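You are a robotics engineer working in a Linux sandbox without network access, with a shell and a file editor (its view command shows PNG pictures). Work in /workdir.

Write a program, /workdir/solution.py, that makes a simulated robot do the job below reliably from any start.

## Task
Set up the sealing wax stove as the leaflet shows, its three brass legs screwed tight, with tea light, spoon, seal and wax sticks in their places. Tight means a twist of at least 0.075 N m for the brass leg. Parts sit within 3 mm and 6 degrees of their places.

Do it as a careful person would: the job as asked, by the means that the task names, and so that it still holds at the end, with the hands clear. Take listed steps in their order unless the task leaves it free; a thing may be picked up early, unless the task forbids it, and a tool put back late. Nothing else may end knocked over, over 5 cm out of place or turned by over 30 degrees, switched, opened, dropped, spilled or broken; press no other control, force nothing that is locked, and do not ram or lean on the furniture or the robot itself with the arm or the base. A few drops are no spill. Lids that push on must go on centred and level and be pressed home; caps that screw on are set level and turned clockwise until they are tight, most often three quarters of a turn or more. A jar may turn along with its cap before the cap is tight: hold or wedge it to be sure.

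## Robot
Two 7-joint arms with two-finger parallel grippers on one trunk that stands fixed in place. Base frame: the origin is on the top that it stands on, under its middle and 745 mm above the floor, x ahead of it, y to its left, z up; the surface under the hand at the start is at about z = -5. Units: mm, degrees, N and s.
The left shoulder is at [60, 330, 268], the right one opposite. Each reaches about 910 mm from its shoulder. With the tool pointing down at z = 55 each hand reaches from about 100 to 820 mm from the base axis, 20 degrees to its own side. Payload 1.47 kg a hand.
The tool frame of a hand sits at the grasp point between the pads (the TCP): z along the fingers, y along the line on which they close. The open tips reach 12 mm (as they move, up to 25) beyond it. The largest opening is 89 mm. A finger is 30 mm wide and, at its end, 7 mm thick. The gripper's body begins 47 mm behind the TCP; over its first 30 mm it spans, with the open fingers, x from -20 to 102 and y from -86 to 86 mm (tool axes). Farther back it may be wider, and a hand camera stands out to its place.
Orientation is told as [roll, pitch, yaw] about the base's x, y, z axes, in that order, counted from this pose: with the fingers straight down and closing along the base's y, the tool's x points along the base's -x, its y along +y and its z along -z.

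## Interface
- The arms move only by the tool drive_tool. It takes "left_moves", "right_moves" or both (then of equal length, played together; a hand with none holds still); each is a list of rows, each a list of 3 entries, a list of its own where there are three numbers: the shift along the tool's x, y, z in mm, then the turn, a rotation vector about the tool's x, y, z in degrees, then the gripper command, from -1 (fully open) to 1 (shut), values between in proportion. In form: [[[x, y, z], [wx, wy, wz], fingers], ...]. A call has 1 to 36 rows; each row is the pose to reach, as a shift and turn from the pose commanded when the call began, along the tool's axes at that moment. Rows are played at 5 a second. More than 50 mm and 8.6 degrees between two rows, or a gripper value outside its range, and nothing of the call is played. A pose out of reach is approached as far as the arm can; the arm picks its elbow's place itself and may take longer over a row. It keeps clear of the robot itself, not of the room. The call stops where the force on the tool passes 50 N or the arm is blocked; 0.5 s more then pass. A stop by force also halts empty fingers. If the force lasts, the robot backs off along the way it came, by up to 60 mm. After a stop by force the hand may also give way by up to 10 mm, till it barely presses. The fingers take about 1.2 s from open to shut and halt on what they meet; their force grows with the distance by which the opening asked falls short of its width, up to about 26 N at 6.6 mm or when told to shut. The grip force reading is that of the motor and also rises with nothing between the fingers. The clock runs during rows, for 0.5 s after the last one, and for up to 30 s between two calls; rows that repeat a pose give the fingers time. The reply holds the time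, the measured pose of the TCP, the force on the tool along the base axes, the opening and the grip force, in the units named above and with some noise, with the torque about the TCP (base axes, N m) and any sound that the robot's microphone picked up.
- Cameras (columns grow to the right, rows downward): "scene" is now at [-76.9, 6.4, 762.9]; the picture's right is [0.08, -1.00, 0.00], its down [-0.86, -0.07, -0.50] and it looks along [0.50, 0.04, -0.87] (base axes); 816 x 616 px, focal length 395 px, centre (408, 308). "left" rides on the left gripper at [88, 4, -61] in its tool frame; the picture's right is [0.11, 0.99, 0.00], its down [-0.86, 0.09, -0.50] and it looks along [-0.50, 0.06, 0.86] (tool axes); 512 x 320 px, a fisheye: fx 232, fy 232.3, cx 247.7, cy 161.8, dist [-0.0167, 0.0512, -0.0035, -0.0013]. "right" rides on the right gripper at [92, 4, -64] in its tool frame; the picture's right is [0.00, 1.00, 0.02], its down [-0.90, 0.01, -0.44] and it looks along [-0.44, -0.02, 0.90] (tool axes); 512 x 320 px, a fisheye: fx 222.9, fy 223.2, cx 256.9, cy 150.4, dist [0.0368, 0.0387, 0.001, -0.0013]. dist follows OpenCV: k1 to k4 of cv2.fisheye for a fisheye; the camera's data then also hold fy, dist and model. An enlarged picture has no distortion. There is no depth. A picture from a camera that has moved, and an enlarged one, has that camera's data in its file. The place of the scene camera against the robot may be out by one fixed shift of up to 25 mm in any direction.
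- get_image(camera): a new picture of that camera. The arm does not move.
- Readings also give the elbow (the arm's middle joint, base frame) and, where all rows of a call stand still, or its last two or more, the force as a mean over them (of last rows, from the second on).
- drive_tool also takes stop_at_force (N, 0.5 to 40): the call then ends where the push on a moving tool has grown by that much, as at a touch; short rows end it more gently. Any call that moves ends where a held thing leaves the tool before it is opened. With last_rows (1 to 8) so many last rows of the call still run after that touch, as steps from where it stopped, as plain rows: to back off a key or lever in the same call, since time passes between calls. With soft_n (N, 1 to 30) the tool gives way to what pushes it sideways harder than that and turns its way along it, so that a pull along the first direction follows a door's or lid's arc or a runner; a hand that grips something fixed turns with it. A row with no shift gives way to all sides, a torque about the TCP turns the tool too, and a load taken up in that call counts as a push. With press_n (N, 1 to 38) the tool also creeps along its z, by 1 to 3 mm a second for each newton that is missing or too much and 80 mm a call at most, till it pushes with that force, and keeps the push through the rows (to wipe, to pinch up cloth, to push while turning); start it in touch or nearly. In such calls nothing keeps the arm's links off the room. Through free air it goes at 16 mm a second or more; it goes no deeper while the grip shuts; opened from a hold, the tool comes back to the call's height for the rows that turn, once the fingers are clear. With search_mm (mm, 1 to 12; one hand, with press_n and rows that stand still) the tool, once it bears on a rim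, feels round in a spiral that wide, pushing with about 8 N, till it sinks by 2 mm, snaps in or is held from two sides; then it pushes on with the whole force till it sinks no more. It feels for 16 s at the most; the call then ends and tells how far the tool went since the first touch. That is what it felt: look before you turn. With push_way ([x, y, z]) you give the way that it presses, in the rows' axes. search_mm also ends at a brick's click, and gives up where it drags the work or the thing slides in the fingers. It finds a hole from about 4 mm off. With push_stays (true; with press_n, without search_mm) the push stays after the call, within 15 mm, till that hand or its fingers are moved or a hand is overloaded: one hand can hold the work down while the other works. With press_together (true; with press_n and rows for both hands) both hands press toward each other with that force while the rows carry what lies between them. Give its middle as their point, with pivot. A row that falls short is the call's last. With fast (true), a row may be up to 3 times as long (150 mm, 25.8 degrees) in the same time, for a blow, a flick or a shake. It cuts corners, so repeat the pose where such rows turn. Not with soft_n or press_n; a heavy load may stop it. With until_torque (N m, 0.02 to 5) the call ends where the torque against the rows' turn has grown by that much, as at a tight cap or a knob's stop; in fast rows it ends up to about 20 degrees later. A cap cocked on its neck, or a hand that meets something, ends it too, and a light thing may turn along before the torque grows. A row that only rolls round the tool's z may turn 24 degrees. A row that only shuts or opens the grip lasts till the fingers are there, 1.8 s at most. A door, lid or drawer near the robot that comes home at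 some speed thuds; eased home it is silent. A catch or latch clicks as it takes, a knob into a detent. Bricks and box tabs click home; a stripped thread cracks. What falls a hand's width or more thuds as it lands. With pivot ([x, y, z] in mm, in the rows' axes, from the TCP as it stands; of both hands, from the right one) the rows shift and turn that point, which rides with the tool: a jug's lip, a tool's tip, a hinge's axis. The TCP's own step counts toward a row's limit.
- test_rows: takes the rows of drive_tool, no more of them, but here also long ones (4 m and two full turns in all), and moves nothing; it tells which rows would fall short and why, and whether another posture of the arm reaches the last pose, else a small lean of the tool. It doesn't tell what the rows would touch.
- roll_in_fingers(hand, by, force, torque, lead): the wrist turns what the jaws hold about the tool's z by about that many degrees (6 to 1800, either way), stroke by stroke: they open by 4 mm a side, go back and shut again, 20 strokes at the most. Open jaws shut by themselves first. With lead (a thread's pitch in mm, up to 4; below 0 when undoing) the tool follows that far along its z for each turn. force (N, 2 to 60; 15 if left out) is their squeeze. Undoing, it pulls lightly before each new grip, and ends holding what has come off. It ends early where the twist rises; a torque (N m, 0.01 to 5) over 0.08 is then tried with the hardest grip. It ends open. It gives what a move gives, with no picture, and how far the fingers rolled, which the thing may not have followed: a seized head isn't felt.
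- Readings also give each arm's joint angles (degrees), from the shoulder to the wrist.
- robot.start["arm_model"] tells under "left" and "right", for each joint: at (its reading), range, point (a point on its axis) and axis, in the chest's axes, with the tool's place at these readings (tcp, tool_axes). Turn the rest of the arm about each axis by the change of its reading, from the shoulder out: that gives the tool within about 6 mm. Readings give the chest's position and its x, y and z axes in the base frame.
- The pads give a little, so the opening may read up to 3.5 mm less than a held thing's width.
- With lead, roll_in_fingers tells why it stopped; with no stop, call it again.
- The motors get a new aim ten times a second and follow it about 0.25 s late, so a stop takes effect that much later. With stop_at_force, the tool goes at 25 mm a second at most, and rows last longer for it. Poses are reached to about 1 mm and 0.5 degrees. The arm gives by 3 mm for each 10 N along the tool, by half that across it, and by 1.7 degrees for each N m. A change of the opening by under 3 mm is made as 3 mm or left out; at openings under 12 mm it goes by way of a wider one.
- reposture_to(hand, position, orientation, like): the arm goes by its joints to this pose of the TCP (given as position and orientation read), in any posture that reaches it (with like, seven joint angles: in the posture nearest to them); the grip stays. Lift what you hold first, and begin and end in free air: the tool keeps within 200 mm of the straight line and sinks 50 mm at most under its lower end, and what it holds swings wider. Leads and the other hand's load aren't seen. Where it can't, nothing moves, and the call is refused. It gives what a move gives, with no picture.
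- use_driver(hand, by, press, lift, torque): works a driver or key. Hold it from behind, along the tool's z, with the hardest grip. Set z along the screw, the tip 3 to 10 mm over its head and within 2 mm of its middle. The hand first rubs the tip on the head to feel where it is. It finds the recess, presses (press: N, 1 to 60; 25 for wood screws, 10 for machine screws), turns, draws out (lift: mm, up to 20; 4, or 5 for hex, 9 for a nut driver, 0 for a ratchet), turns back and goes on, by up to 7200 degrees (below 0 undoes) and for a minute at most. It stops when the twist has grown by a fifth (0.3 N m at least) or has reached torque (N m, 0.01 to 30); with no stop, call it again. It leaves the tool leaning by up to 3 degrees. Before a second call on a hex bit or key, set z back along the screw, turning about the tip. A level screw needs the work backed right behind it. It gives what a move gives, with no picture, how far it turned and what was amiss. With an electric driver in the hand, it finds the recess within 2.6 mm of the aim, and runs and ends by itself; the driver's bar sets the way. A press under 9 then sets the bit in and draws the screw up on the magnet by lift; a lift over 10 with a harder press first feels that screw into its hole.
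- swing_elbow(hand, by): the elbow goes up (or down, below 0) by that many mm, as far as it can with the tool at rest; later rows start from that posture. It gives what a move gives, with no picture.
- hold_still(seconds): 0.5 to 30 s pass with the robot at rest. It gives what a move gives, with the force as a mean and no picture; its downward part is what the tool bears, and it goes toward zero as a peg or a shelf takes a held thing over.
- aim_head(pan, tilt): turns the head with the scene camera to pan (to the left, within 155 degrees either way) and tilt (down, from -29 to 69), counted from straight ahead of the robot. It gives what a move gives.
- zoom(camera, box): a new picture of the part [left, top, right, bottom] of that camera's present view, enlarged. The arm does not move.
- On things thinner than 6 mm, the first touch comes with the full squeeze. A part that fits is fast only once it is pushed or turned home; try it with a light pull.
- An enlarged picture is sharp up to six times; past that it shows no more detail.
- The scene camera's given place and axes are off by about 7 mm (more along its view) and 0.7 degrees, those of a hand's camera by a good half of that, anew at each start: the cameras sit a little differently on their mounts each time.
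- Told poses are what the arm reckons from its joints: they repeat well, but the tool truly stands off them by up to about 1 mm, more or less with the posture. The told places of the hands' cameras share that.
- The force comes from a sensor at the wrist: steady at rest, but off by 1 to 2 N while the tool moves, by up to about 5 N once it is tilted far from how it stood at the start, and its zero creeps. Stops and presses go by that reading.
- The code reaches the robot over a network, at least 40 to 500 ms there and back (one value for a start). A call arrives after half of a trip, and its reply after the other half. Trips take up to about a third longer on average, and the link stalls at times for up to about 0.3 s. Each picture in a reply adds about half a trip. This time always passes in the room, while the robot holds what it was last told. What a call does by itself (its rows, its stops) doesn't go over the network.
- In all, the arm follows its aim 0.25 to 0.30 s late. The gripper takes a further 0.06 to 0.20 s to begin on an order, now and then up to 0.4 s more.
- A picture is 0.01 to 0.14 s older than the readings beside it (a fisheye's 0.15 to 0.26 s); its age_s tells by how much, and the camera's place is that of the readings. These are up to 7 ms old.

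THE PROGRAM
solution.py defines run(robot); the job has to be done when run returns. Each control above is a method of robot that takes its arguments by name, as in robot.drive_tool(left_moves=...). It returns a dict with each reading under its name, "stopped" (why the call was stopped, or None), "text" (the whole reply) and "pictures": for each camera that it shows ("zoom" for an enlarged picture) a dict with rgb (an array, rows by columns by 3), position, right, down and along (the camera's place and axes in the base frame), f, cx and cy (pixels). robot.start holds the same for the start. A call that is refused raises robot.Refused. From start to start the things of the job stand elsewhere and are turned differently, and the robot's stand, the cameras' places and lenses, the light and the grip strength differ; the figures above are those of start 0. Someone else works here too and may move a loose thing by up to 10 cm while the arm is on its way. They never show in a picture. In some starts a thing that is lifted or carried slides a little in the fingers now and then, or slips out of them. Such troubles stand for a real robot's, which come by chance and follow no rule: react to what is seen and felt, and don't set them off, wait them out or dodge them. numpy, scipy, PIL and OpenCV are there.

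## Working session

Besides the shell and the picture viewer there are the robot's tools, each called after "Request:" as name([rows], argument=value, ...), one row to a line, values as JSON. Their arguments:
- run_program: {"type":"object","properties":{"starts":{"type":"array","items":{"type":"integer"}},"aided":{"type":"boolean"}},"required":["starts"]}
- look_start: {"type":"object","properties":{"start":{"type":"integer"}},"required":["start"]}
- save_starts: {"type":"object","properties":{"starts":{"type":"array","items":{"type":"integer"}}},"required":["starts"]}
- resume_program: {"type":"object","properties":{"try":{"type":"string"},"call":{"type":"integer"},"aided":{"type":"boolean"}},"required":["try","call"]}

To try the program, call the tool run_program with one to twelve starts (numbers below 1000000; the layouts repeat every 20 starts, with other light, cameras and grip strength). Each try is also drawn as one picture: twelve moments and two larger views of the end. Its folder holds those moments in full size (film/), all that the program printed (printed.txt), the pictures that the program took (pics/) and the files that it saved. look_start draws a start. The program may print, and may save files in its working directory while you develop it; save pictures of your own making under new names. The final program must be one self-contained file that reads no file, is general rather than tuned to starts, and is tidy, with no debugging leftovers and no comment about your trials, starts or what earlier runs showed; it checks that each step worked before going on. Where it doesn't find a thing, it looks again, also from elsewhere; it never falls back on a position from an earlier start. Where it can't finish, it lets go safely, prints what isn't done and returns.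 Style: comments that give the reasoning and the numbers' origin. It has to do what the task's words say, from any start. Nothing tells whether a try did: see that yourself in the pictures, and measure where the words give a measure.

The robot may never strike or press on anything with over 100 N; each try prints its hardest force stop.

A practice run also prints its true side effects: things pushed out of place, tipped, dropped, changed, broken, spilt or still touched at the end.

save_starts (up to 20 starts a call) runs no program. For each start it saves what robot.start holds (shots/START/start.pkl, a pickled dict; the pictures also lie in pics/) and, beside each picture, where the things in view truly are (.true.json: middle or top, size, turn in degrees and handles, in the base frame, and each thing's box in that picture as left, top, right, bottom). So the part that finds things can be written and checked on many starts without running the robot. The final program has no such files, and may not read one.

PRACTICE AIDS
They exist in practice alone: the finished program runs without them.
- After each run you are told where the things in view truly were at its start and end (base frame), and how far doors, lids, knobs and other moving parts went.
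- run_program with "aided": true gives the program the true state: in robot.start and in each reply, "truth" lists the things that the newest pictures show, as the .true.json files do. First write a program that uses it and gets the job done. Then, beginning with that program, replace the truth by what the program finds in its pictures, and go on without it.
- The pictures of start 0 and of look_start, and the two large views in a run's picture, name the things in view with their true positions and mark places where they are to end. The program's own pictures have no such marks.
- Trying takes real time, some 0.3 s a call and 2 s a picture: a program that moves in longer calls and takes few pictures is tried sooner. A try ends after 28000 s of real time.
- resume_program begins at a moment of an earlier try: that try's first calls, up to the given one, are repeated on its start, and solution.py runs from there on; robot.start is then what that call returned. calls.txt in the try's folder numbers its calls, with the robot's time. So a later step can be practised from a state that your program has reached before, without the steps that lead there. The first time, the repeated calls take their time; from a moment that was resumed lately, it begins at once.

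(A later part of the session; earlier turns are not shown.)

```bash
cd /workdir; grep '^#' runs/013_start113/log.txt | cut -c1-260
```

```text
#36 calib [295.61 -56.8   27.45] 1.00
#44 [0] found red wax stick 0.79 [ 237.4 -299.1   45.3] tilt 0.0 err [0.4 0.9 2.3] tt 0
#44 [1] found blue wax stick 0.79 [ 215.6 -330.1   45.3] tilt 0.1 err [-0.4  0.9  2.3] tt 0
#44 [2] found seal 0.77 [ 169.3 -242.5   32.6] tilt 0.2 err [ 4.3 -3.5 -9.4] tt 0
#44 [3] found brass leg 0.84 [250.1  74.   13. ] tilt 90.0 err [0.1 0.  2. ] tt 90
#44 [4] found spoon 0.73 [ 301.7 -221.8   18.3] tilt 1.9 err [0.7 0.2 2.3] tt 1
#44 [5] found brass leg 0.81 [236.  296.3   1.1] tilt 90.0 err [-1.  -0.7  2.1] tt 90
#44 [6] found tea light 0.80 [384.6  22.1  13.5] tilt 0.2 err [-0.4 -0.9  2.5] tt 0
#44 [7] found brass leg 0.72 [217.8 -69.2  13. ] tilt 90.0 err [-0.2 -0.2  2. ] tt 90
#44 [8] found stove ring 0.42 [298.9 276.5  10.5] tilt 14.0 err [-1.1 -1.5  3.5] tt 14
#50 felt left 24.73
#60 felt right 25.02
#62 calib [295.61 -56.8   24.88] 1.00
#70 [9] found red wax stick 0.80 [ 237.4 -299.2   42.7] tilt 0.1 err [ 0.4  0.8 -0.3] tt 0
#70 [10] found blue wax stick 0.79 [ 215.6 -330.3   42.7] tilt 0.1 err [-0.4  0.7 -0.3] tt 0
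#70 [11] found seal 0.77 [ 169.2 -242.5   30.1] tilt 0.2 err [  4.2  -3.5 -11.9] tt 0
#70 [12] found brass leg 0.84 [250.   74.1  10.4] tilt 90.0 err [ 0.   0.1 -0.6] tt 90
#70 [13] found spoon 0.74 [ 301.7 -221.9   15.7] tilt 1.9 err [ 0.7  0.1 -0.3] tt 1
#70 [14] found brass leg 0.81 [236.1 296.5  -1.5] tilt 90.0 err [-0.9 -0.5 -0.5] tt 90
#70 [15] found tea light 0.80 [384.6  22.1  10.9] tilt 0.2 err [-0.4 -0.9 -0.1] tt 0
#70 [16] found brass leg 0.72 [217.7 -69.1  10.4] tilt 90.0 err [-0.3 -0.1 -0.6] tt 90
#70 [17] found stove ring 0.42 [299.  276.7   8. ] tilt 14.0 err [-1.  -1.3  1. ] tt 14
#78 [18] locate brass leg 0.84 [250.2  74.2  10.3] tilt 90.4 err [ 0.2  0.2 -0.7] tt 90
#78 pick brass leg left [244.78  77.91  32.49] [ -0.   -14.41 -34.29] open 30.94 q [  55.37  -32.13    1.21  170.88  -10.07   28.25 -149.5 ]
#83 [19] near brass leg 0.66 [248.9  75.   10.3] tilt 90.4 err [-1.1  1.  -0.7] tt 90
#88 put brass leg False [384.59 207.14  36.31] [ 0. 76. 60.] open 30.94 q [ -11.68   31.37    0.41  121.77   46.86   94.1  -160.  ]
#95 [20] held brass leg 0.54 [373.4 188.   35.7] tilt 0.3 err [-0.6 -1.   0.7] tt 0
#95 grip change [-0.2  -0.18  0.22] [-0.    0.23 -0.07] kept 0.54 slid 0.44
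#95 line up 0.23 0.29
#110 [21] locate brass leg 0.57 [373.9 188.3  29.9] tilt 0.2 err [-0.1 -0.7 -0.1] tt 0
#110 pick brass leg left [373.83 188.3   47.98] [ -0.01   0.19 128.71] open 30.94 q [ 26.13 -18.47  -1.84 149.06  -0.65  49.22 -26.5 ]
#115 [22] near brass leg 0.64 [374.1 188.1  29.9] tilt 0.2 err [ 0.1 -0.9 -0.1] tt 0
#120 put brass leg True [294.99  25.89  69.88] [   0.      0.   -179.57] open 30.94 q [ 53.63 -11.56  -1.28 140.31  -0.34  51.24  53.  ]
#125 stray scene [ 0.02 -0.04  0.  ]
#125 stray left [-0.1  -0.56  0.  ]
#125 [23] held brass leg 0.46 [288.6  25.3  62.8] tilt 20.1 err [-6.4 -0.7 -5.2] tt 0
#125 grip change [-6.54  0.21  4.75] [ 0.78 20.01 -1.64] kept 0.39 slid 0.46
#125 line up 8.07 20.13
#130 stray scene [ 0.04 -0.04  0.  ]
#130 stray left [-0.7  -0.77  0.  ]
#130 [24] held brass leg 0.59 [303.2  26.6  70. ] tilt 20.8 err [ 0.2 -0.4 -0. ] tt 20
#130 grip change [ 7.21 -0.18 -5.2 ] [ -1.22 -20.8   -0.06] kept 0.45 slid 0.59
#130 line up 8.54 20.85
#135 stray scene [ 0.01 -0.03  0.  ]
#135 stray left [-0.06 -0.45  0.  ]
#135 [25] held brass leg 0.47 [288.7  25.8  60.2] tilt 22.0 err [-6.3 -0.2 -7.8] tt 0
#135 grip change [-6.87  0.02  7.41] [ 0.63 22.15 -1.17] kept 0.38 slid 0.47
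#135 line up 9.83 21.95
#140 stray scene [ 0.04 -0.04  0.  ]
#140 stray left [-0.1  -0.79  0.  ]
#140 [26] held brass leg 0.58 [303.3  26.4  72.3] tilt 22.1 err [ 0.3 -0.6 -0.7] tt 22
#140 grip change [ 6.36 -0.28 -7.33] [ -0.79 -21.81  -0.13] kept 0.42 slid 0.58
#140 line up 9.54 22.08
#144 short of seat 3.39
#164 [27] seated brass leg 0.45 [295.4  26.   52.9] tilt 0.2 err [ 0.4 -0.   0.9] tt 0
#164 seated? [0.36 0.09 1.08] 0.17
#173 [28] locate brass leg 0.70 [237.  297.1  -1.3] tilt 89.3 err [-0.   0.1 -0.3] tt 90
#173 pick brass leg left [236.04 298.62  20.93] [  0.   -13.26 121.39] open 22.94 q [ 33.35 -43.06 -14.14 172.   -19.32  62.79 -24.  ]
#178 [29] near brass leg 0.74 [237.5 296.4  -1.3] tilt 89.3 err [ 0.5 -0.6 -0.3] tt 90
#183 put brass leg False [384.59 207.14  28.34] [-0. 76. 60.] open 30.94 q [  -8.5    32.67   -2.87  121.26   47.89   94.61 -161.5 ]
#191 [30] held brass leg 0.54 [373.4 188.   35.1] tilt 0.2 err [-0.6 -0.   1.1] tt 1
#191 grip change [-0.5  -0.16  0.38] [-0.01 -0.13 -0.15] kept 0.54 slid 0.47
#191 line up 0.72 0.23
#208 [31] locate brass leg 0.58 [374.3 188.4  29.9] tilt 0.2 err [ 0.3 -0.6 -0.1] tt 0
#208 pick brass leg left [374.25 188.41  47.98] [  0.01   0.2  109.54] open 30.94 q [ 27.01 -18.38  -2.8  148.96  -0.95  49.26 -45.5 ]
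#213 [32] near brass leg 0.66 [374.1 188.6  29.9] tilt 0.2 err [ 0.1 -0.4 -0.1] tt 0
#218 put brass leg True [325.58 -26.19  69.88] [   0.      0.   -179.57] open 30.94 q [ 20.99  -0.43  32.28 128.34   0.28  52.01  53.5 ]
#224 stray scene [ 0.01 -0.03  0.  ]
#224 stray left [ 0.27 -0.02  0.  ]
#224 [33] held brass leg 0.40 [319.7 -26.1  63.5] tilt 9.1 err [-6.3 -0.1 -4.5] tt 0
#224 grip change [-6.18 -0.1   4.38] [-0.24  8.88  0.  ] kept 0.35 slid 0.40
#224 line up 7.28 9.08
#229 stray scene [ 0.04 -0.02  0.  ]
#229 stray left [ 0.47 -0.07  0.  ]
#229 [34] held brass leg 0.50 [333.2 -26.3  71.7] tilt 9.3 err [ 0.2 -0.3 -0.3] tt 9
#229 grip change [ 6.14  0.08 -4.48] [ 0.09 -9.3  -0.18] kept 0.38 slid 0.50
#229 line up 8.63 9.32
#234 stray scene [ 0.01 -0.03  0.  ]
#234 stray left [ 0.41 -0.25  0.  ]
#234 [35] held brass leg 0.34 [326.  -26.5  67.6] tilt 0.4 err [ 0.  -0.5 -0.4] tt 0
#234 grip change [ 0.11 -0.15  0.1 ] [ 0.03 -0.02 -0.  ] kept 0.34 slid 0.37
#234 line up 0.56 0.40
#238 short of seat 2.82
#312 TROUBLE the left arm does not keep to its way
#373 TROUBLE the left arm does not keep to its way
#434 TROUBLE the left arm does not keep to its way
#443 [36] locate brass leg 0.86 [218.1 -69.5  10.5] tilt 89.7 err [ 0.1 -0.5 -0.5] tt 90
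#443 pick brass leg right [216.95 -58.48  34.74] [-20.65  42.8   45.75] open 22.94 q [  64.6    24.11    2.02  110.45   -6.62   91.85 -164.5 ]
#449 [37] near brass leg 0.87 [217.8 -69.4  10.5] tilt 89.7 err [-0.2 -0.4 -0.5] tt 90
#454 put brass leg False [181.86 -71.88  38.92] [ -0. -45. -55.] open 30.94 q [ 88.23   6.25  -2.68 138.6  -27.51  74.6  -22.5 ]
#460 [38] held brass leg 0.36 [195.8 -92.4  35.8] tilt 0.2 err [-0.2 -0.4 -0.2] tt 0
#460 grip change [ 0.31  0.12 -0.09] [-0.01  0.02  0.08] kept 0.36 slid 0.36
#460 line up 0.45 0.23
#475 [39] locate brass leg 0.52 [197.1 -92.5  29.9] tilt 0.2 err [ 0.1 -0.5 -0.1] tt 0
#475 pick brass leg right [197.07 -92.57  47.98] [   0.01    0.18 -105.86] open 30.94 q [ 61.14 -35.02  -1.17 161.19  -0.79  53.64 -13.5 ]
#480 [40] near brass leg 0.76 [196.8 -92.2  29.9] tilt 0.2 err [-0.2 -0.2 -0.1] tt 0
#485 put brass leg True [265.18 -26.64  69.88] [   0.      0.   -179.57] open 30.94 q [ 55.85 -15.18   0.1  143.74   0.03  51.43  55.5 ]
#490 stray scene [ 0.25 -0.48 -0.  ]
#490 stray right [ 0.66 -0.51  0.  ]
#490 [41] held brass leg 0.40 [254.8 -27.7  61.2] tilt 20.6 err [-10.2  -0.7  -6.8] tt 0
#490 grip change [-11.24  -0.03   6.43] [-0.95 20.3   2.16] kept 0.35 slid 0.40
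#490 line up 12.35 20.62
#495 stray scene [ 0.27 -0.48  0.  ]
#495 stray right [ 0.63 -0.48  0.  ]
#495 [42] held brass leg 0.43 [267.2 -26.5  68.5] tilt 8.9 err [-9.8 -0.5 -2.5] tt 20
#495 grip change [ 1.69 -0.21 -1.23] [-0.37  8.68  1.26] kept 0.38 slid 0.43
#495 line up 2.13 8.93
#500 stray scene [ 0.28 -0.48  0.  ]
#500 stray right [ 0.6  -0.39  0.  ]
#500 [43] held brass leg 0.39 [265.5 -27.   67.4] tilt 0.1 err [-9.5  0.  -0.6] tt 29
#500 grip change [ 0.19  0.03 -0.1 ] [-0.02  0.07  0.06] kept 0.39 slid 0.41
#500 line up 0.60 0.06
#504 short of seat 8.59
#505 short of seat after search 3.29
#525 [44] seated brass leg 0.34 [266.1 -26.   56.6] tilt 1.7 err [-8.9 -0.   0.6] tt 23
#525 seated? [0.92 0.64 4.79] 1.72
#532 [45] locate brass leg 0.75 [275.3 -25.8  56.4] tilt 22.6 err [0.3 0.2 0.4] tt 23
#532 pick brass leg right [282.22 -25.41  73.16] [-0.87 22.61  1.05] open 30.94 q [  47.33    0.98   -3.48  123.49   15.16   73.69 -144.  ]
#541 [46] near brass leg 0.63 [274.7 -25.5  56.4] tilt 22.6 err [-0.3  0.5  0.4] tt 23
#546 put brass leg True [265.18 -26.64  69.88] [   0.      0.   -179.57] open 30.94 q [ 55.85 -15.18   0.1  143.74   0.03  51.43  55.5 ]
#552 stray scene [ 0.18 -0.52 -0.  ]
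#552 stray right [ 0.1  -0.59  0.  ]
#552 [47] held brass leg 0.42 [255.1 -27.3  60.8] tilt 20.8 err [-9.9 -0.3 -7.2] tt 1
#552 grip change [-9.92  0.05  6.87] [-0.51 20.81  0.96] kept 0.31 slid 0.42
#552 line up 12.26 20.81
#557 stray scene [ 0.21 -0.52  0.  ]
#557 stray right [ 0.44 -0.7   0.  ]
#557 [48] held brass leg 0.47 [265.3 -26.2  67.3] tilt 12.8 err [-11.7  -0.2  -2.7] tt 20
#557 grip change [-0.3  -0.23 -0.2 ] [-0.43 12.88  1.26] kept 0.41 slid 0.47
#557 line up 0.62 12.79
#562 stray scene [ 0.22 -0.52  0.  ]
#562 stray right [ 0.49 -0.75  0.  ]
#562 [49] held brass leg 0.41 [267.2 -26.7  67.3] tilt 1.6 err [-9.8 -0.7  0.3] tt 33
#562 grip change [ 1.65  0.27 -1.19] [ 0.06 -1.53 -0.67] kept 0.36 slid 0.41
#562 line up 2.03 1.65
#567 stray scene [ 0.22 -0.52  0.  ]
#567 stray right [ 0.46 -0.5   0.  ]
#567 [50] held brass leg 0.42 [265.  -26.5  67.8] tilt 0.1 err [-10.   -0.5  -0.2] tt 32
#567 grip change [0.04 0.21 0.07] [ 0.05  0.   -0.18] kept 0.42 slid 0.44
#567 line up 0.20 0.05
#571 short of seat 9.24
#572 short of seat after search 3.04
#592 [51] seated brass leg 0.34 [266.9 -27.7  51.4] tilt 2.3 err [-10.1  -1.7  -4.6] tt 28
#592 seated? [ 1.76 -1.04 -0.4 ] 2.27
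#593 gone brass leg
#601 [52] found brass leg 0.71 [284.2 -27.2  51.8] tilt 0.1 err [ 7.2 -1.2 -4.2] tt 28
#609 [53] locate tea light 0.82 [384.8  22.5  11. ] tilt 0.2 err [-0.2  0.5 -0. ] tt 0
#609 pick tea light left [376.16  24.51  37.23] [  0.02  -0.25 166.73] open 53.86 q [ 44.33   3.33  -0.37 132.21   0.23  44.65  30.5 ]
#614 [54] near tea light 0.80 [384.9  22.6  11. ] tilt 0.2 err [-0.1  0.6 -0. ] tt 0
#619 put tea light True [288.93 -15.39  51.07] [   0.      0.   -134.57] open 53.86 q [ 57.98  -3.84  -1.5  136.11  -0.15  47.73 102.  ]
#630 stray scene [ 0.27 -0.6  -0.  ]
#630 stray left [ 0.68 -0.96  0.  ]
#630 [55] held tea light 0.37 [288.7 -15.9  60.9] tilt 22.1 err [ -4.3  -4.9 -11.1] tt 28
#630 grip change [-9.76 -0.09 10.94] [ -1.15 -22.27  -2.25] kept 0.12 slid 0.37
#630 line up 23.99 22.09
#634 stray scene [ 0.24 -0.52 -0.  ]
#634 stray left [ 0.62 -0.77  0.  ]
#634 [56] held tea light 0.37 [297.9 -13.1  65.6] tilt 14.9 err [ 0.9 -0.1 -2.4] tt 33
#634 grip change [  5.08   0.17 -11.29] [ -0.12 -15.69  -0.53] kept 0.20 slid 0.37
#634 line up 27.16 14.86
#638 stray scene [ 0.25 -0.47  0.  ]
#638 stray left [ 0.72 -0.74  0.  ]
#638 [57] held tea light 0.28 [297.6 -14.1  64.1] tilt 3.8 err [ 1.6 -0.1 -3.9] tt 37
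#638 grip change [-0.64 -0.03 -0.09] [ 0.    0.02 -0.  ] kept 0.28 slid 0.29
#638 line up 25.87 3.85
#642 stray scene [ 0.23 -0.45  0.  ]
#642 stray left [ 0.35 -0.67  0.  ]
#642 [58] held tea light 0.38 [300.3 -10.3  65.5] tilt 26.9 err [ 4.3  3.7 -1.5] tt 37
#642 grip change [4.96 0.3  1.47] [-0.25 25.51 -0.84] kept 0.27 slid 0.38
#642 line up 27.16 26.86
#644 TROUBLE the tea light has turned too far in the fingers
#644 put tea light False [361.04 112.13  35.64] [  -2.56   12.36 -158.57] open 53.30 q [ 39.77  -6.26   0.47 150.59 -21.92  33.98  80.  ]
#654 [59] held tea light 0.38 [373.3 118.2  19.1] tilt 0.3 err [ 4.3  1.2 -3.9] tt 64
#654 grip change [-0.45 -0.07 -0.22] [-0.04 -0.1  -0.04] kept 0.38 slid 0.38
#654 line up 2.25 0.25
#658 [60] held tea light 0.40 [373.4 117.9  19.1] tilt 0.2 err [ 4.4  1.9 -3.9] tt 63
#658 grip change [-0.05 -0.03 -0.05] [-0.03 -0.1  -0.03] kept 0.40 slid 0.40
#658 line up 2.28 0.16
#662 [61] held tea light 0.40 [373.7 117.6  19. ] tilt 0.1 err [ 3.7  1.6 -4. ] tt 63
#662 grip change [-0.18 -0.09 -0.06] [-0.03 -0.07 -0.03] kept 0.40 slid 0.40
#662 line up 2.20 0.12
#666 [62] held tea light 0.40 [373.9 117.5  19.1] tilt 0.2 err [ 3.9  1.5 -3.9] tt 63
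#666 grip change [ 0.01 -0.   -0.04] [-0.02 -0.07 -0.02] kept 0.40 slid 0.40
#666 line up 2.26 0.20
#679 [63] locate tea light 0.81 [352.7 109.8  11. ] tilt 0.3 err [ 0.7 -0.2  0. ] tt 0
#679 pick tea light left [343.87 109.78  37.28] [   0.12   -0.32 -179.67] open 53.86 q [ 36.97 -11.25   0.68 148.38   0.62  43.04  37.5 ]
#684 [64] near tea light 0.75 [352.6 110.3  11. ] tilt 0.3 err [0.6 0.3 0. ] tt 0
#689 put tea light True [288.93 -15.39  51.07] [   0.      0.   -134.57] open 53.86 q [ 57.98  -3.84  -1.5  136.11  -0.15  47.73 102.  ]
#695 stray scene [ 0.1  -0.37 -0.  ]
#695 stray left [ 0.92 -0.58  0.  ]
#695 [65] held tea light 0.36 [294.9 -10.1  23.2] tilt 1.9 err [ -0.1  -1.1 -15.8] tt 0
#695 grip change [-1.06 -0.03 15.12] [-0.21 -1.75 -0.18] kept 0.22 slid 0.36
#695 line up 15.72 1.86
#700 stray scene [ 0.09 -0.38 -0.  ]
#700 stray left [ 0.8 -0.7  0. ]
#700 [66] held tea light 0.31 [294.3  -8.9  38.5] tilt 0.0 err [  0.3  -0.9 -15.5] tt 2
#700 grip change [-0.08  0.07  0.02] [-0.01  0.01 -0.  ] kept 0.31 slid 0.32
#700 line up 1.03 0.04
#703 short of seat -2.15
#712 [67] seated tea light 0.30 [296.   -8.   25.7] tilt 0.2 err [-0.  -0.  -0.3] tt 0
#712 seated? [0.75 0.96 0.83] 0.20
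#720 [68] locate stove ring 0.49 [300.3 277.9   6.9] tilt 14.0 err [ 0.3 -0.1 -0.1] tt 14
#720 pick stove ring left [301.79 306.96   9.77] [-0.49 13.96 86.96] open 88.70 q [  -7.76  -35.42    0.71  169.62   18.91   49.42 -113.  ]
#726 [69] near stove ring 0.46 [300.2 277.9   6.9] tilt 14.0 err [ 0.2 -0.1 -0.1] tt 14
#732 TROUBLE the fingers missed the stove ring
#739 [70] locate stove ring 0.61 [303.7 246.3   8.2] tilt 0.3 err [-0.3  0.3  0.2] tt 0
#739 pick stove ring left [319.85 223.89  17.91] [ -0.08   0.26 -54.27] open 88.70 q [ 23.07 -25.27  -0.9  164.2   -0.7   41.33 148.5 ]
#744 [71] near stove ring 0.57 [303.  246.4   8.2] tilt 0.3 err [-1.   0.4  0.2] tt 0
#749 put stove ring True [271.31   4.6   84.5 ] [  0.     0.   150.43] open 88.70 q [ 59.83 -12.08  -2.72 138.36  -0.71  53.7   28.  ]
#754 stray scene [-0.57 -0.22  0.  ]
#754 stray left [-0.49 -0.98  0.  ]
#754 [72] held stove ring 0.35 [295.   -9.9  88. ] tilt 0.9 err [-1.  -0.9 -1. ] tt 0
#754 grip change [ 0.33 -0.11  1.38] [ 0.07 -0.98  0.13] kept 0.31 slid 0.35
#754 line up 1.96 0.90
#759 stray scene [-0.57 -0.22  0.  ]
#759 stray left [-0.5  -0.46 -0.  ]
#759 [73] held stove ring 0.37 [295.3  -8.7  89.9] tilt 0.3 err [-0.7 -0.7 -1.1] tt 0
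#759 grip change [ 0.04  0.16 -0.25] [ 0.03 -0.01 -0.  ] kept 0.37 slid 0.36
#759 line up 0.39 0.31
#763 short of seat -0.14
#772 [74] seated stove ring 0.18 [292.3 -10.4  78.3] tilt 5.4 err [-3.7 -2.4  9.3] tt 35
#772 seated? [-2.91 -1.37  3.65] 5.44
#780 [75] locate stove ring 0.52 [296.2  -8.1  68.9] tilt 34.4 err [ 0.2 -0.1 -0.1] tt 35
#780 pick stove ring left [310.98   0.65  92.57] [ -0.33 -34.42  30.35] open 88.70 q [ 63.57  -2.59   8.63 131.62 -37.33  64.46 -57.  ]
#786 [76] near stove ring 0.65 [296.   -8.6  68.9] tilt 34.4 err [-0.  -0.6 -0.1] tt 35
#791 put stove ring False [348.63 125.69  17.74] [  0.   0. -80.] open 88.70 q [ 36.93  -5.16  -1.66 152.15  -0.29  33.02 135.5 ]
#798 [77] held stove ring 0.59 [343.8 152.8  14. ] tilt 0.6 err [-0.2 -0.2 -0. ] tt 1
#798 grip change [-0.05 -0.09 -0.21] [-0.16 -0.49 -0.04] kept 0.59 slid 0.58
#798 line up 0.09 0.65
#811 [78] locate stove ring 0.67 [343.4 153.8   8.2] tilt 0.3 err [-0.6 -0.2  0.2] tt 0
#811 pick stove ring left [368.4 165.5  17.9] [-0.12  0.31 25.03] open 88.70 q [  27.81  -10.46    0.11  151.55    0.56   39.01 -127.5 ]
#816 [79] near stove ring 0.64 [343.  153.3   8.2] tilt 0.3 err [-1.  -0.7  0.2] tt 0
#822 TROUBLE the fingers missed the stove ring
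#830 [80] locate spoon 0.62 [ 300.9 -222.    14.9] tilt 0.6 err [-0.1 -0.  -1.1] tt 1
#830 pick spoon right [ 321.5  -217.01   41.97] [   0.37    0.49 -166.78] open 26.96 q [ 25.64 -28.93  -2.03 162.24  -1.98  46.27  12.  ]
#835 [81] near spoon 0.48 [ 300.1 -222.2   14.9] tilt 0.6 err [-0.9 -0.2 -1.1] tt 1
#840 put spoon True [295.71 -69.75 107.04] [-0.    0.   90.43] open 26.96 q [ 48.04 -21.47  -0.15 142.5   -0.08  58.98 137.5 ]
#845 stray scene [-0.78 -0.2  -0.  ]
#845 stray right [-0.57  0.02 -0.  ]
#845 [82] held spoon 0.48 [295.1 -49.4  96.5] tilt 0.4 err [-0.9 -0.4 -0.5] tt 1
#845 grip change [ 1.31 -0.03  0.29] [-0.06 -0.31 -0.16] kept 0.44 slid 0.48
#845 line up 1.29 0.44
#848 short of seat -2.04
#857 [83] seated spoon 0.18 [296.5 -49.   80.4] tilt 0.4 err [-0.5  1.  18.4] tt 23
#857 seated? [ 0.92 -0.65  0.33] 1.26
#858 gone stove ring
#866 [84] found stove ring 0.58 [316.8 139.3   7.9] tilt 0.4 err [-0.2 -0.7 -0.1] tt 0
#874 [85] locate spoon 0.38 [300.1 -52.8  57. ] tilt 16.0 err [ 3.1 -2.8 -5. ] tt 23
#884 [86] found spoon 0.61 [311.3 -52.5  37.7] tilt 2.0 err [ 14.3  -2.5 -24.3] tt 23
#890 [87] locate spoon 0.36 [257.7 -15.4  50.8] tilt 22.0 err [-39.3  34.6 -11.2] tt 23
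#992 TROUBLE the spoon is nowhere to be seen
#1001 [88] found spoon 0.60 [311.3 -52.6  37.7] tilt 2.0 err [ 14.3  -2.6 -24.3] tt 23
#1008 [89] locate spoon 0.64 [295.9 -50.7  60.6] tilt 21.5 err [-1.1 -0.7 -1.4] tt 23
#1008 pick spoon right [297.99 -61.11  93.29] [ 4.75 20.98 89.05] open 26.96 q [ 47.27   0.21   6.83 121.88  -8.06  78.09 149.  ]
#1013 [90] near spoon 0.51 [297.  -50.8  60.6] tilt 21.5 err [-0.  -0.8 -1.4] tt 23
#1018 put spoon True [295.71 -69.75 107.04] [-0.    0.   90.43] open 26.96 q [ 48.04 -21.47  -0.15 142.5   -0.08  58.98 137.5 ]
#1023 stray scene [-0.79 -0.19 -0.  ]
#1023 stray right [-0.56 -0.09 -0.  ]
#1023 [91] held spoon 0.39 [295.2 -48.3  98.7] tilt 1.8 err [-0.8 -0.3 -0.3] tt 5
#1023 grip change [-0.02  0.06 -1.18] [-1.14  1.33 -0.09] kept 0.35 slid 0.39
#1023 line up 1.68 1.86
#1028 stray scene [-0.79 -0.19 -0.  ]
#1028 stray right [-0.51 -0.18 -0.  ]
#1028 [92] held spoon 0.40 [295.5 -48.3  97.2] tilt 0.1 err [-0.5 -0.3 -0.8] tt 3
#1028 grip change [-0.15  0.07  0.04] [-0.04  0.01  0.03] kept 0.40 slid 0.42
#1028 line up 0.16 0.20
#1032 short of seat -1.08
#1041 [93] seated spoon 0.21 [295.1 -48.3  79.9] tilt 0.5 err [ 0.1  1.7 17.9] tt 23
#1041 seated? [-0.44  0.03 -0.25] 0.56
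#1048 [94] locate spoon 0.69 [294.4 -49.9  61.7] tilt 23.1 err [-0.6  0.1 -0.3] tt 23
#1048 pick spoon right [292.14 -59.55  94.64] [-5.44 22.44 91.55] open 26.96 q [ 64.3   -5.02  -2.71 128.27 -16.64  74.45 156.  ]
#1053 [95] near spoon 0.59 [294.7 -50.   61.7] tilt 23.1 err [-0.3  0.  -0.3] tt 23
#1058 put spoon True [295.71 -69.75 107.04] [-0.    0.   90.43] open 26.96 q [ 48.04 -21.47  -0.15 142.5   -0.08  58.98 137.5 ]
#1063 stray scene [-0.77 -0.2  -0.  ]
#1063 stray right [-0.66 -0.1  -0.  ]
#1063 [96] held spoon 0.48 [294.8 -48.5  97.2] tilt 0.3 err [-1.2 -0.5 -0.8] tt 1
#1063 grip change [ 0.24 -0.15 -0.17] [-0.02 -0.11 -0.1 ] kept 0.48 slid 0.50
#1063 line up 0.78 0.33
#1067 short of seat -0.91
#1077 [97] seated spoon 0.19 [296.2 -47.   79.6] tilt 2.4 err [ 0.2  2.  17.6] tt 23
#1077 seated? [ 0.61  1.32 -0.48] 2.37
#1085 [98] locate seal 0.50 [ 165.2 -238.9   42. ] tilt 0.1 err [0.2 0.1 0. ] tt 0
#1085 TROUBLE no hand can take the seal
#1086 gone spoon
#1094 [99] found spoon 0.65 [310.  -52.5  37.7] tilt 2.0 err [ 14.   -3.5 -24.3] tt 23
#1101 [100] locate seal 0.52 [ 164.9 -238.8   42. ] tilt 0.0 err [-0.1  0.2  0. ] tt 0
#1101 TROUBLE no hand can take the seal
#1108 [101] locate seal 0.50 [ 165.1 -238.7   42. ] tilt 0.1 err [0.1 0.3 0. ] tt 0
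#1108 TROUBLE no hand can take the seal
#1115 [102] locate seal 0.49 [ 165.1 -238.8   42. ] tilt 0.0 err [0.1 0.2 0. ] tt 0
#1115 TROUBLE no hand can take the seal
#1122 [103] locate red wax stick 0.65 [ 237.  -299.9   42.8] tilt 1.1 err [-1.   0.1 -0.2] tt 0
#1122 pick red wax stick right [ 237.86 -293.58   84.41] [ -0.96 -25.61 -92.09] open 26.96 q [ 40.89 -43.69  -1.16 161.29 -18.98  81.5  -41.5 ]
#1127 [104] near red wax stick 0.68 [ 237.6 -299.7   42.8] tilt 1.1 err [-0.4  0.3 -0.2] tt 0
#1132 put red wax stick True [ 337.81 -112.28   92.35] [   0.    -25.   -179.57] open 26.96 q [ 26.31  -2.56   3.79 125.1   12.43  79.75  25.  ]
#1138 stray scene [-0.69 -0.22  0.  ]
#1138 stray right [-0.44 -0.47  0.  ]
#1138 [105] held red wax stick 0.57 [ 331.9 -113.    70.6] tilt 0.2 err [-0.1 -0.  -0.4] tt 2
#1138 grip change [-0.25  0.05  0.45] [-0.05  0.08  0.07] kept 0.57 slid 0.59
#1138 line up 0.72 0.34
#1142 short of seat 12.66
#1143 short of seat after search -0.94
#1152 [106] seated red wax stick 0.68 [ 332.5 -112.6   49.3] tilt 0.3 err [ 0.5  0.4 -0.7] tt 0
#1152 seated? [ 0.58 -0.28 -1.38] 0.67
#1160 [107] locate blue wax stick 0.75 [ 215.6 -330.7   42.7] tilt 0.1 err [-0.4  0.3 -0.3] tt 0
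#1160 pick blue wax stick right [ 221.56 -330.42   84.39] [   0.11  -25.02 -178.5 ] open 26.96 q [ -3.16 -34.21   3.55 154.47   0.97  84.7   -2.5 ]
#1165 [108] near blue wax stick 0.75 [ 214.6 -330.6   42.7] tilt 0.1 err [-1.4  0.4 -0.3] tt 0
#1170 put blue wax stick True [ 332.19 -152.11   92.35] [ -0.   -25.    90.43] open 26.96 q [ 19.63 -33.49   0.38 157.42  30.86  51.52  91.  ]
#1175 stray scene [-0.67 -0.26  0.  ]
#1175 stray right [-0.67 -0.04  0.  ]
#1175 [109] held blue wax stick 0.59 [ 331.9 -147.5   70.5] tilt 0.1 err [-1.1  0.5 -0.5] tt 0
#1175 grip change [ 0.82 -0.06 -0.22] [-0.06 -0.05  0.13] kept 0.59 slid 0.61
#1175 line up 1.39 0.17
#1178 short of seat -1.20
#1187 [110] seated blue wax stick 0.73 [ 333.2 -146.4   49.3] tilt 0.3 err [ 0.2 -0.4 -0.7] tt 0
#1187 seated? [ 1.01 -0.2  -1.42] 2.01
#1187 END [np.True_, False, np.True_, np.True_, np.False_, np.False_, False, np.True_, np.True_] cpu 384.70
```

```bash
cd /workdir; cat src/kin.py src/body.py src/room.py
```

```text
from itertools import product

import numpy as np
import cv2
from scipy.spatial.transform import Rotation

X, Y, Z = np.eye(3)


def unit(v):
    v = np.asarray(v, float)
    return v / np.linalg.norm(v, axis=-1, keepdims=True)


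def rot(axis, degrees):
    """Rotation matrices about one axis, for one angle or an array of them."""
    x, y, z = unit(axis)
    k = np.array([[0, -z, y], [z, 0, -x], [-y, x, 0]])
    a = np.radians(np.asarray(degrees, float))[..., None, None]
    return np.eye(3) + np.sin(a) * k + (1 - np.cos(a)) * (k @ k)


def rotvec(matrix):
    return Rotation.from_matrix(matrix).as_rotvec(degrees=True)


def from_rotvec(vector):
    return Rotation.from_rotvec(vector, degrees=True).as_matrix()


def pose(position=(0, 0, 0), axes=np.eye(3)):
    t = np.eye(4)
    t[:3, :3], t[:3, 3] = axes, position
    return t


def apply(t, points):
    return np.asarray(points, float) @ t[:3, :3].T + t[:3, 3]


def shifted(t, by):
    return pose(t[:3, 3] + by, t[:3, :3])


def wrap(degrees, period=360):
    return (degrees + period / 2) % period - period / 2


def first(items):
    return items[0]


inv = np.linalg.inv
DOWN = np.diag([-1.0, 1.0, -1.0])  # the tool's axes at orientation [0, 0, 0]


def axes_of(orientation):
    return Rotation.from_euler("xyz", orientation, degrees=True).as_matrix() @ DOWN


def orientation_of(axes):
    return Rotation.from_matrix(axes @ DOWN).as_euler("xyz", degrees=True)


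class Chain:
    """Kinematics of one arm, taken from robot.start["arm_model"] and wound back to all joints at zero."""

    def __init__(self, start, hand):
        model = start["arm_model"][hand]
        t = pose(start["chest position"], np.array(start["chest axes"]).T)
        self.point, self.axis = [], []
        for point, axis, reading in zip(model["point"], model["axis"], model["at"]):
            self.point.append(apply(t, point))
            self.axis.append(np.round(t[:3, :3] @ axis))
            back = rot(axis, -reading)
            t = t @ pose(point - back @ point, back)
        self.tool = t @ pose(model["tcp"], np.array(model["tool_axes"]).T)
        self.low, self.high = np.array(model["range"]).T

    def joint(self, i, angles):
        t = np.zeros(np.shape(angles) + (4, 4))
        t[..., :3, :3] = rot(self.axis[i], angles)
        t[..., :3, 3] = self.point[i] - t[..., :3, :3] @ self.point[i]
        t[..., 3, 3] = 1
        return t

    def links(self, q):
        """How each of the seven links has moved from its place at zero, for joint angles q (..., 7)."""
        q = np.asarray(q, float)
        moves = [self.joint(0, q[..., 0])]
        for i in range(1, 7):
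            moves.append(moves[-1] @ self.joint(i, q[..., i]))
        return moves

    def forward(self, q):
        return self.links(q)[-1] @ self.tool

    def postures(self, target, step=8.0, spare=8.0):
        """The joint angles that give the tool's pose, about step degrees apart, by a sweep of the last joint.

        The first three axes meet in the shoulder and the fifth and sixth in the wrist, so the distance between
        these two points fixes the elbow, and the shoulder's bearing from the wrist fixes joints five and six.
        """
        shoulder, elbow, wrist = self.point[0], self.point[3], self.point[4]
        sign = self.axis[0][2]
        q7 = np.arange(self.low[6] + spare, self.high[6] - spare, 0.5)
        sixth = target @ inv(self.tool) @ self.joint(6, -q7)
        home = shoulder - (sixth[:, :3, :3] @ wrist + sixth[:, :3, 3])
        upper, fore = shoulder - elbow, wrist - elbow
        a, b = np.linalg.norm(upper), np.linalg.norm(fore)
        found = []
        with np.errstate(invalid="ignore"):
            inner = np.arccos((a * a + b * b - (home**2).sum(1)) / (2 * a * b))
            q4 = np.degrees(np.arctan2(upper[0], upper[2]) - np.arctan2(fore[0], fore[2]) - inner) % 360
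            in4 = rot(Y, -q4) @ upper - fore
            in6 = np.einsum("nji,nj->ni", sixth[:, :3, :3], home)
            swing = np.arccos(in4[:, 2] / np.hypot(in6[:, 0], in6[:, 2]))
        for branch in (swing, -swing):
            q6 = np.degrees(branch - np.arctan2(in6[:, 0], in6[:, 2]))
            in5 = np.einsum("nij,nj->ni", rot(Y, q6), in6)
            q5 = np.degrees(np.arctan2(in4[:, 1], in4[:, 0]) - np.arctan2(in5[:, 1], in5[:, 0]))
            r = sixth[:, :3, :3] @ rot(Y, -q6) @ rot(Z, -q5) @ rot(Y, -q4)
            q1 = np.degrees(np.arctan2(r[:, 1, 2], r[:, 0, 2]))
            q2 = np.degrees(np.arctan2(np.hypot(r[:, 0, 2], r[:, 1, 2]), r[:, 2, 2]))
            q3 = np.degrees(np.arctan2(r[:, 2, 1], -r[:, 2, 0]))
            for half, lean in ((0, q2), (180, -q2)):
                found.append(np.stack([sign * q1 + half, lean, sign * q3 + half, q4, sign * q5, q6, q7], 1))
        q = wrap(np.concatenate(found))
        q = q[((q >= self.low + spare) & (q <= self.high - spare)).all(1)]
        way = np.cumsum(np.linalg.norm(np.diff(q, axis=0, prepend=q[:1]), axis=1))
        return q[np.unique(way // step, return_index=True)[1]]


def beads(a, b, radius, gap=None):
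    """Spheres [x, y, z, radius] in a row from a to b."""
    a, b = np.array(a, float), np.array(b, float)
    n = int(np.ceil(np.linalg.norm(b - a) / (gap or radius))) + 1
    return np.c_[np.linspace(a, b, n), np.full(n, radius)]


# The right arm at zero as spheres round its shoulder, by link; the left arm is its mirror image. The joints' places
# are those of arm_model, the radii and the housings that bulge to one side were measured in the scene picture.
LINK_SPHERES = {
    0: np.r_[beads((0, 0, -215), (0, 0, 0), 50), beads((0, 40, 0), (0, 90, 0), 52)],
    1: np.r_[beads((0, 100, 40), (0, 95, 90), 44), beads((0, 60, 110), (0, 0, 125), 50), [[0, 0, 175, 48]]],
    2: beads((10, 0, 215), (52, 0, 293), 50),
    3: np.r_[beads((52, -40, 293), (52, -90, 293), 50), beads((30, -95, 320), (-25, -92, 385), 44),
             beads((-25, -45, 385), (-25, 0, 385), 48), [[-25, 0, 440, 44]]],
    4: np.r_[beads((-25, 0, 490), (-25, -5, 535), 42), beads((-25, -45, 560), (-25, -65, 635), 40)],
    5: np.r_[beads((-25, 0, 635), (-101, 0, 635), 44), [[-101, 0, 670, 42]]],
}


def tip_reach(opening):
    """How far the finger tips stand beyond the TCP: they swing on 55 mm links, 12 mm when open, 25 at most."""
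    return np.sqrt(55.0**2 - (opening / 2 - 9) ** 2) - 29.9


def hand_spheres(opening):
    """The gripper as spheres in the tool frame: finger plates with their ribs, knuckles, body and camera."""
    tip, half = tip_reach(opening), opening / 2
    side = [beads((-12.5, half + 3.5, z), (12.5, half + 3.5, z), 3.5, 6.3) for z in (tip - 3.5, tip - 9)]
    side += [beads((x, half + 3.5, tip - 15), (x, half + 3.5, tip - 38), 3.5, 6) for x in (-12.5, 12.5)]
    side += [beads((0, half + 7, tip - 14), (0, half + 7, tip - 36), 7)]
    side += [beads((x, half + 12, tip - 47), (x, half + 26, tip - 61), 11) for x in (-6, 6)]
    side += [[[0, 42 + 0.7 * half, -55 - 0.3 * half, 15], [0, 45 + 0.3 * half, -80, 14]]]
    side += [beads((x, 8, -60), (x, 36, -60), 14) for x in (-7, 7)] + [[[0, 26, -80, 29], [0, 18, -108, 36]]]
    side = np.concatenate(side)
    middle = [beads((0, 0, -135), (0, 0, -185), 41), [[0, -44, -157, 14], [0, 44, -157, 14]],
              [[96, 3, -75, 25]], beads((40, 0, -108), (80, 3, -85), 10, 16)]
    return np.concatenate([side, side * [1, -1, 1, 1]] + middle)


def carried(moves, spheres):
    """Spheres (n, 4) moved by each of the transforms (..., 4, 4)."""
    centres = np.einsum("...ij,nj->...ni", moves[..., :3, :3], spheres[:, :3]) + moves[..., None, :3, 3]
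    return np.concatenate([centres, np.broadcast_to(spheres[:, 3:], centres.shape[:-1] + (1,))], -1)


def arm_spheres(chain, q, first=0):
    moves = chain.links(q)
    mirror, shoulder = [1, chain.axis[0][2], 1, 1], np.r_[chain.point[0], 0]
    return np.concatenate([carried(moves[i], s * mirror + shoulder) for i, s in LINK_SPHERES.items() if i >= first], -2)


class Solid:
    """A box, or with round_=True a cylinder along z, that lies between two corners in some frame."""

    def __init__(self, frame, low, high, round_=False):
        low, high = np.array(low, float), np.array(high, float)
        self.frame, self.half, self.round = frame @ pose((low + high) / 2), (high - low) / 2, round_
        self.extent = np.abs(self.frame[:3, :3]) @ self.half
        self.top = self.frame[2, 3] + self.extent[2]

    def distance(self, points):
        local = (points - self.frame[:3, 3]) @ self.frame[:3, :3]
        if self.round:
            out = np.stack([np.hypot(local[..., 0], local[..., 1]), np.abs(local[..., 2])], -1) - self.half[1:]
        else:
            out = np.abs(local) - self.half
        return np.linalg.norm(np.maximum(out, 0), axis=-1) + np.minimum(out.max(-1), 0)


def drum(frame, radius, bottom, top, at=(0, 0)):
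    return Solid(frame, (at[0] - radius, at[1] - radius, bottom), (at[0] + radius, at[1] + radius, top), True)


FAR = 40.0  # more room than this counts as free


def gaps(spheres, solids, far=FAR):
    """For each sphere (..., 4), its distance to the nearest solid, or far at most."""
    flat = spheres.reshape(-1, 4)
    least = np.full(len(flat), far)
    low, high = (flat[:, :3] - flat[:, 3:] - far).T.copy(), (flat[:, :3] + flat[:, 3:] + far).T.copy()
    lowest, highest = low.min(1), high.max(1)
    for solid in solids:
        a, b = solid.frame[:3, 3] - solid.extent, solid.frame[:3, 3] + solid.extent
        if (lowest > b).any() or (highest < a).any():
            continue
        near = np.flatnonzero(((low < b[:, None]) & (high > a[:, None])).all(0))
        if len(near):
            least[near] = np.minimum(least[near], solid.distance(flat[near, :3]) - flat[near, 3])
    return least.reshape(spheres.shape[:-1])


def sphere_gap(a, b):
    """The least distance between two sets of spheres, (..., n, 4) and (..., m, 4)."""
    p, q = a[..., :3], b[..., :3]
    square = (p * p).sum(-1)[..., None] + (q * q).sum(-1)[..., None, :] - 2 * p @ np.swapaxes(q, -1, -2)
    return (np.sqrt(np.abs(square)) - a[..., 3:] - b[..., None, :, 3]).min((-1, -2))


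# The robot's fixed parts, as the hand cameras show them: the camera mast's foot, neck, cross block and leaning
# pole, the head, and the arms' foot plates and flanges.
MAST = [
    drum(pose(), 56, -15, 58), drum(pose(), 36, 58, 90), Solid(pose(), (-128, -30, 88), (78, 30, 112)),
    drum(pose((-12, 0, 110), rot(Y, -14)), 22, 0, 680), Solid(pose(), (-220, -70, 700), (-50, 70, 840)),
]
FEET = [solid for y in (-330, 330) for solid in (
    Solid(pose((60, y, 0)), (-75, -75, -15), (75, 75, 2)), drum(pose(), 64, 0, 14, (60, y)))]


def walls(board):
    """The corner of the room in which the bench stands, round the middle of the project board's top.

    The board is fixed on the bench: the side wall is 615 mm to its right, the back wall 370 mm behind it, with a
    shelf high up. The leaflet leans back by 30 degrees from 166 mm behind; it may stand further to either side.
    """
    return [
        Solid(board, (612, -2000, -100), (900, 600, 2000)), Solid(board, (-2000, 365, -100), (900, 600, 2000)),
        Solid(board, (-700, 120, 620), (900, 600, 2000)),
        Solid(board @ pose((0, 166, -12), rot(X, -28)), (-300, 0, -100), (300, 200, 305)),
    ]
```

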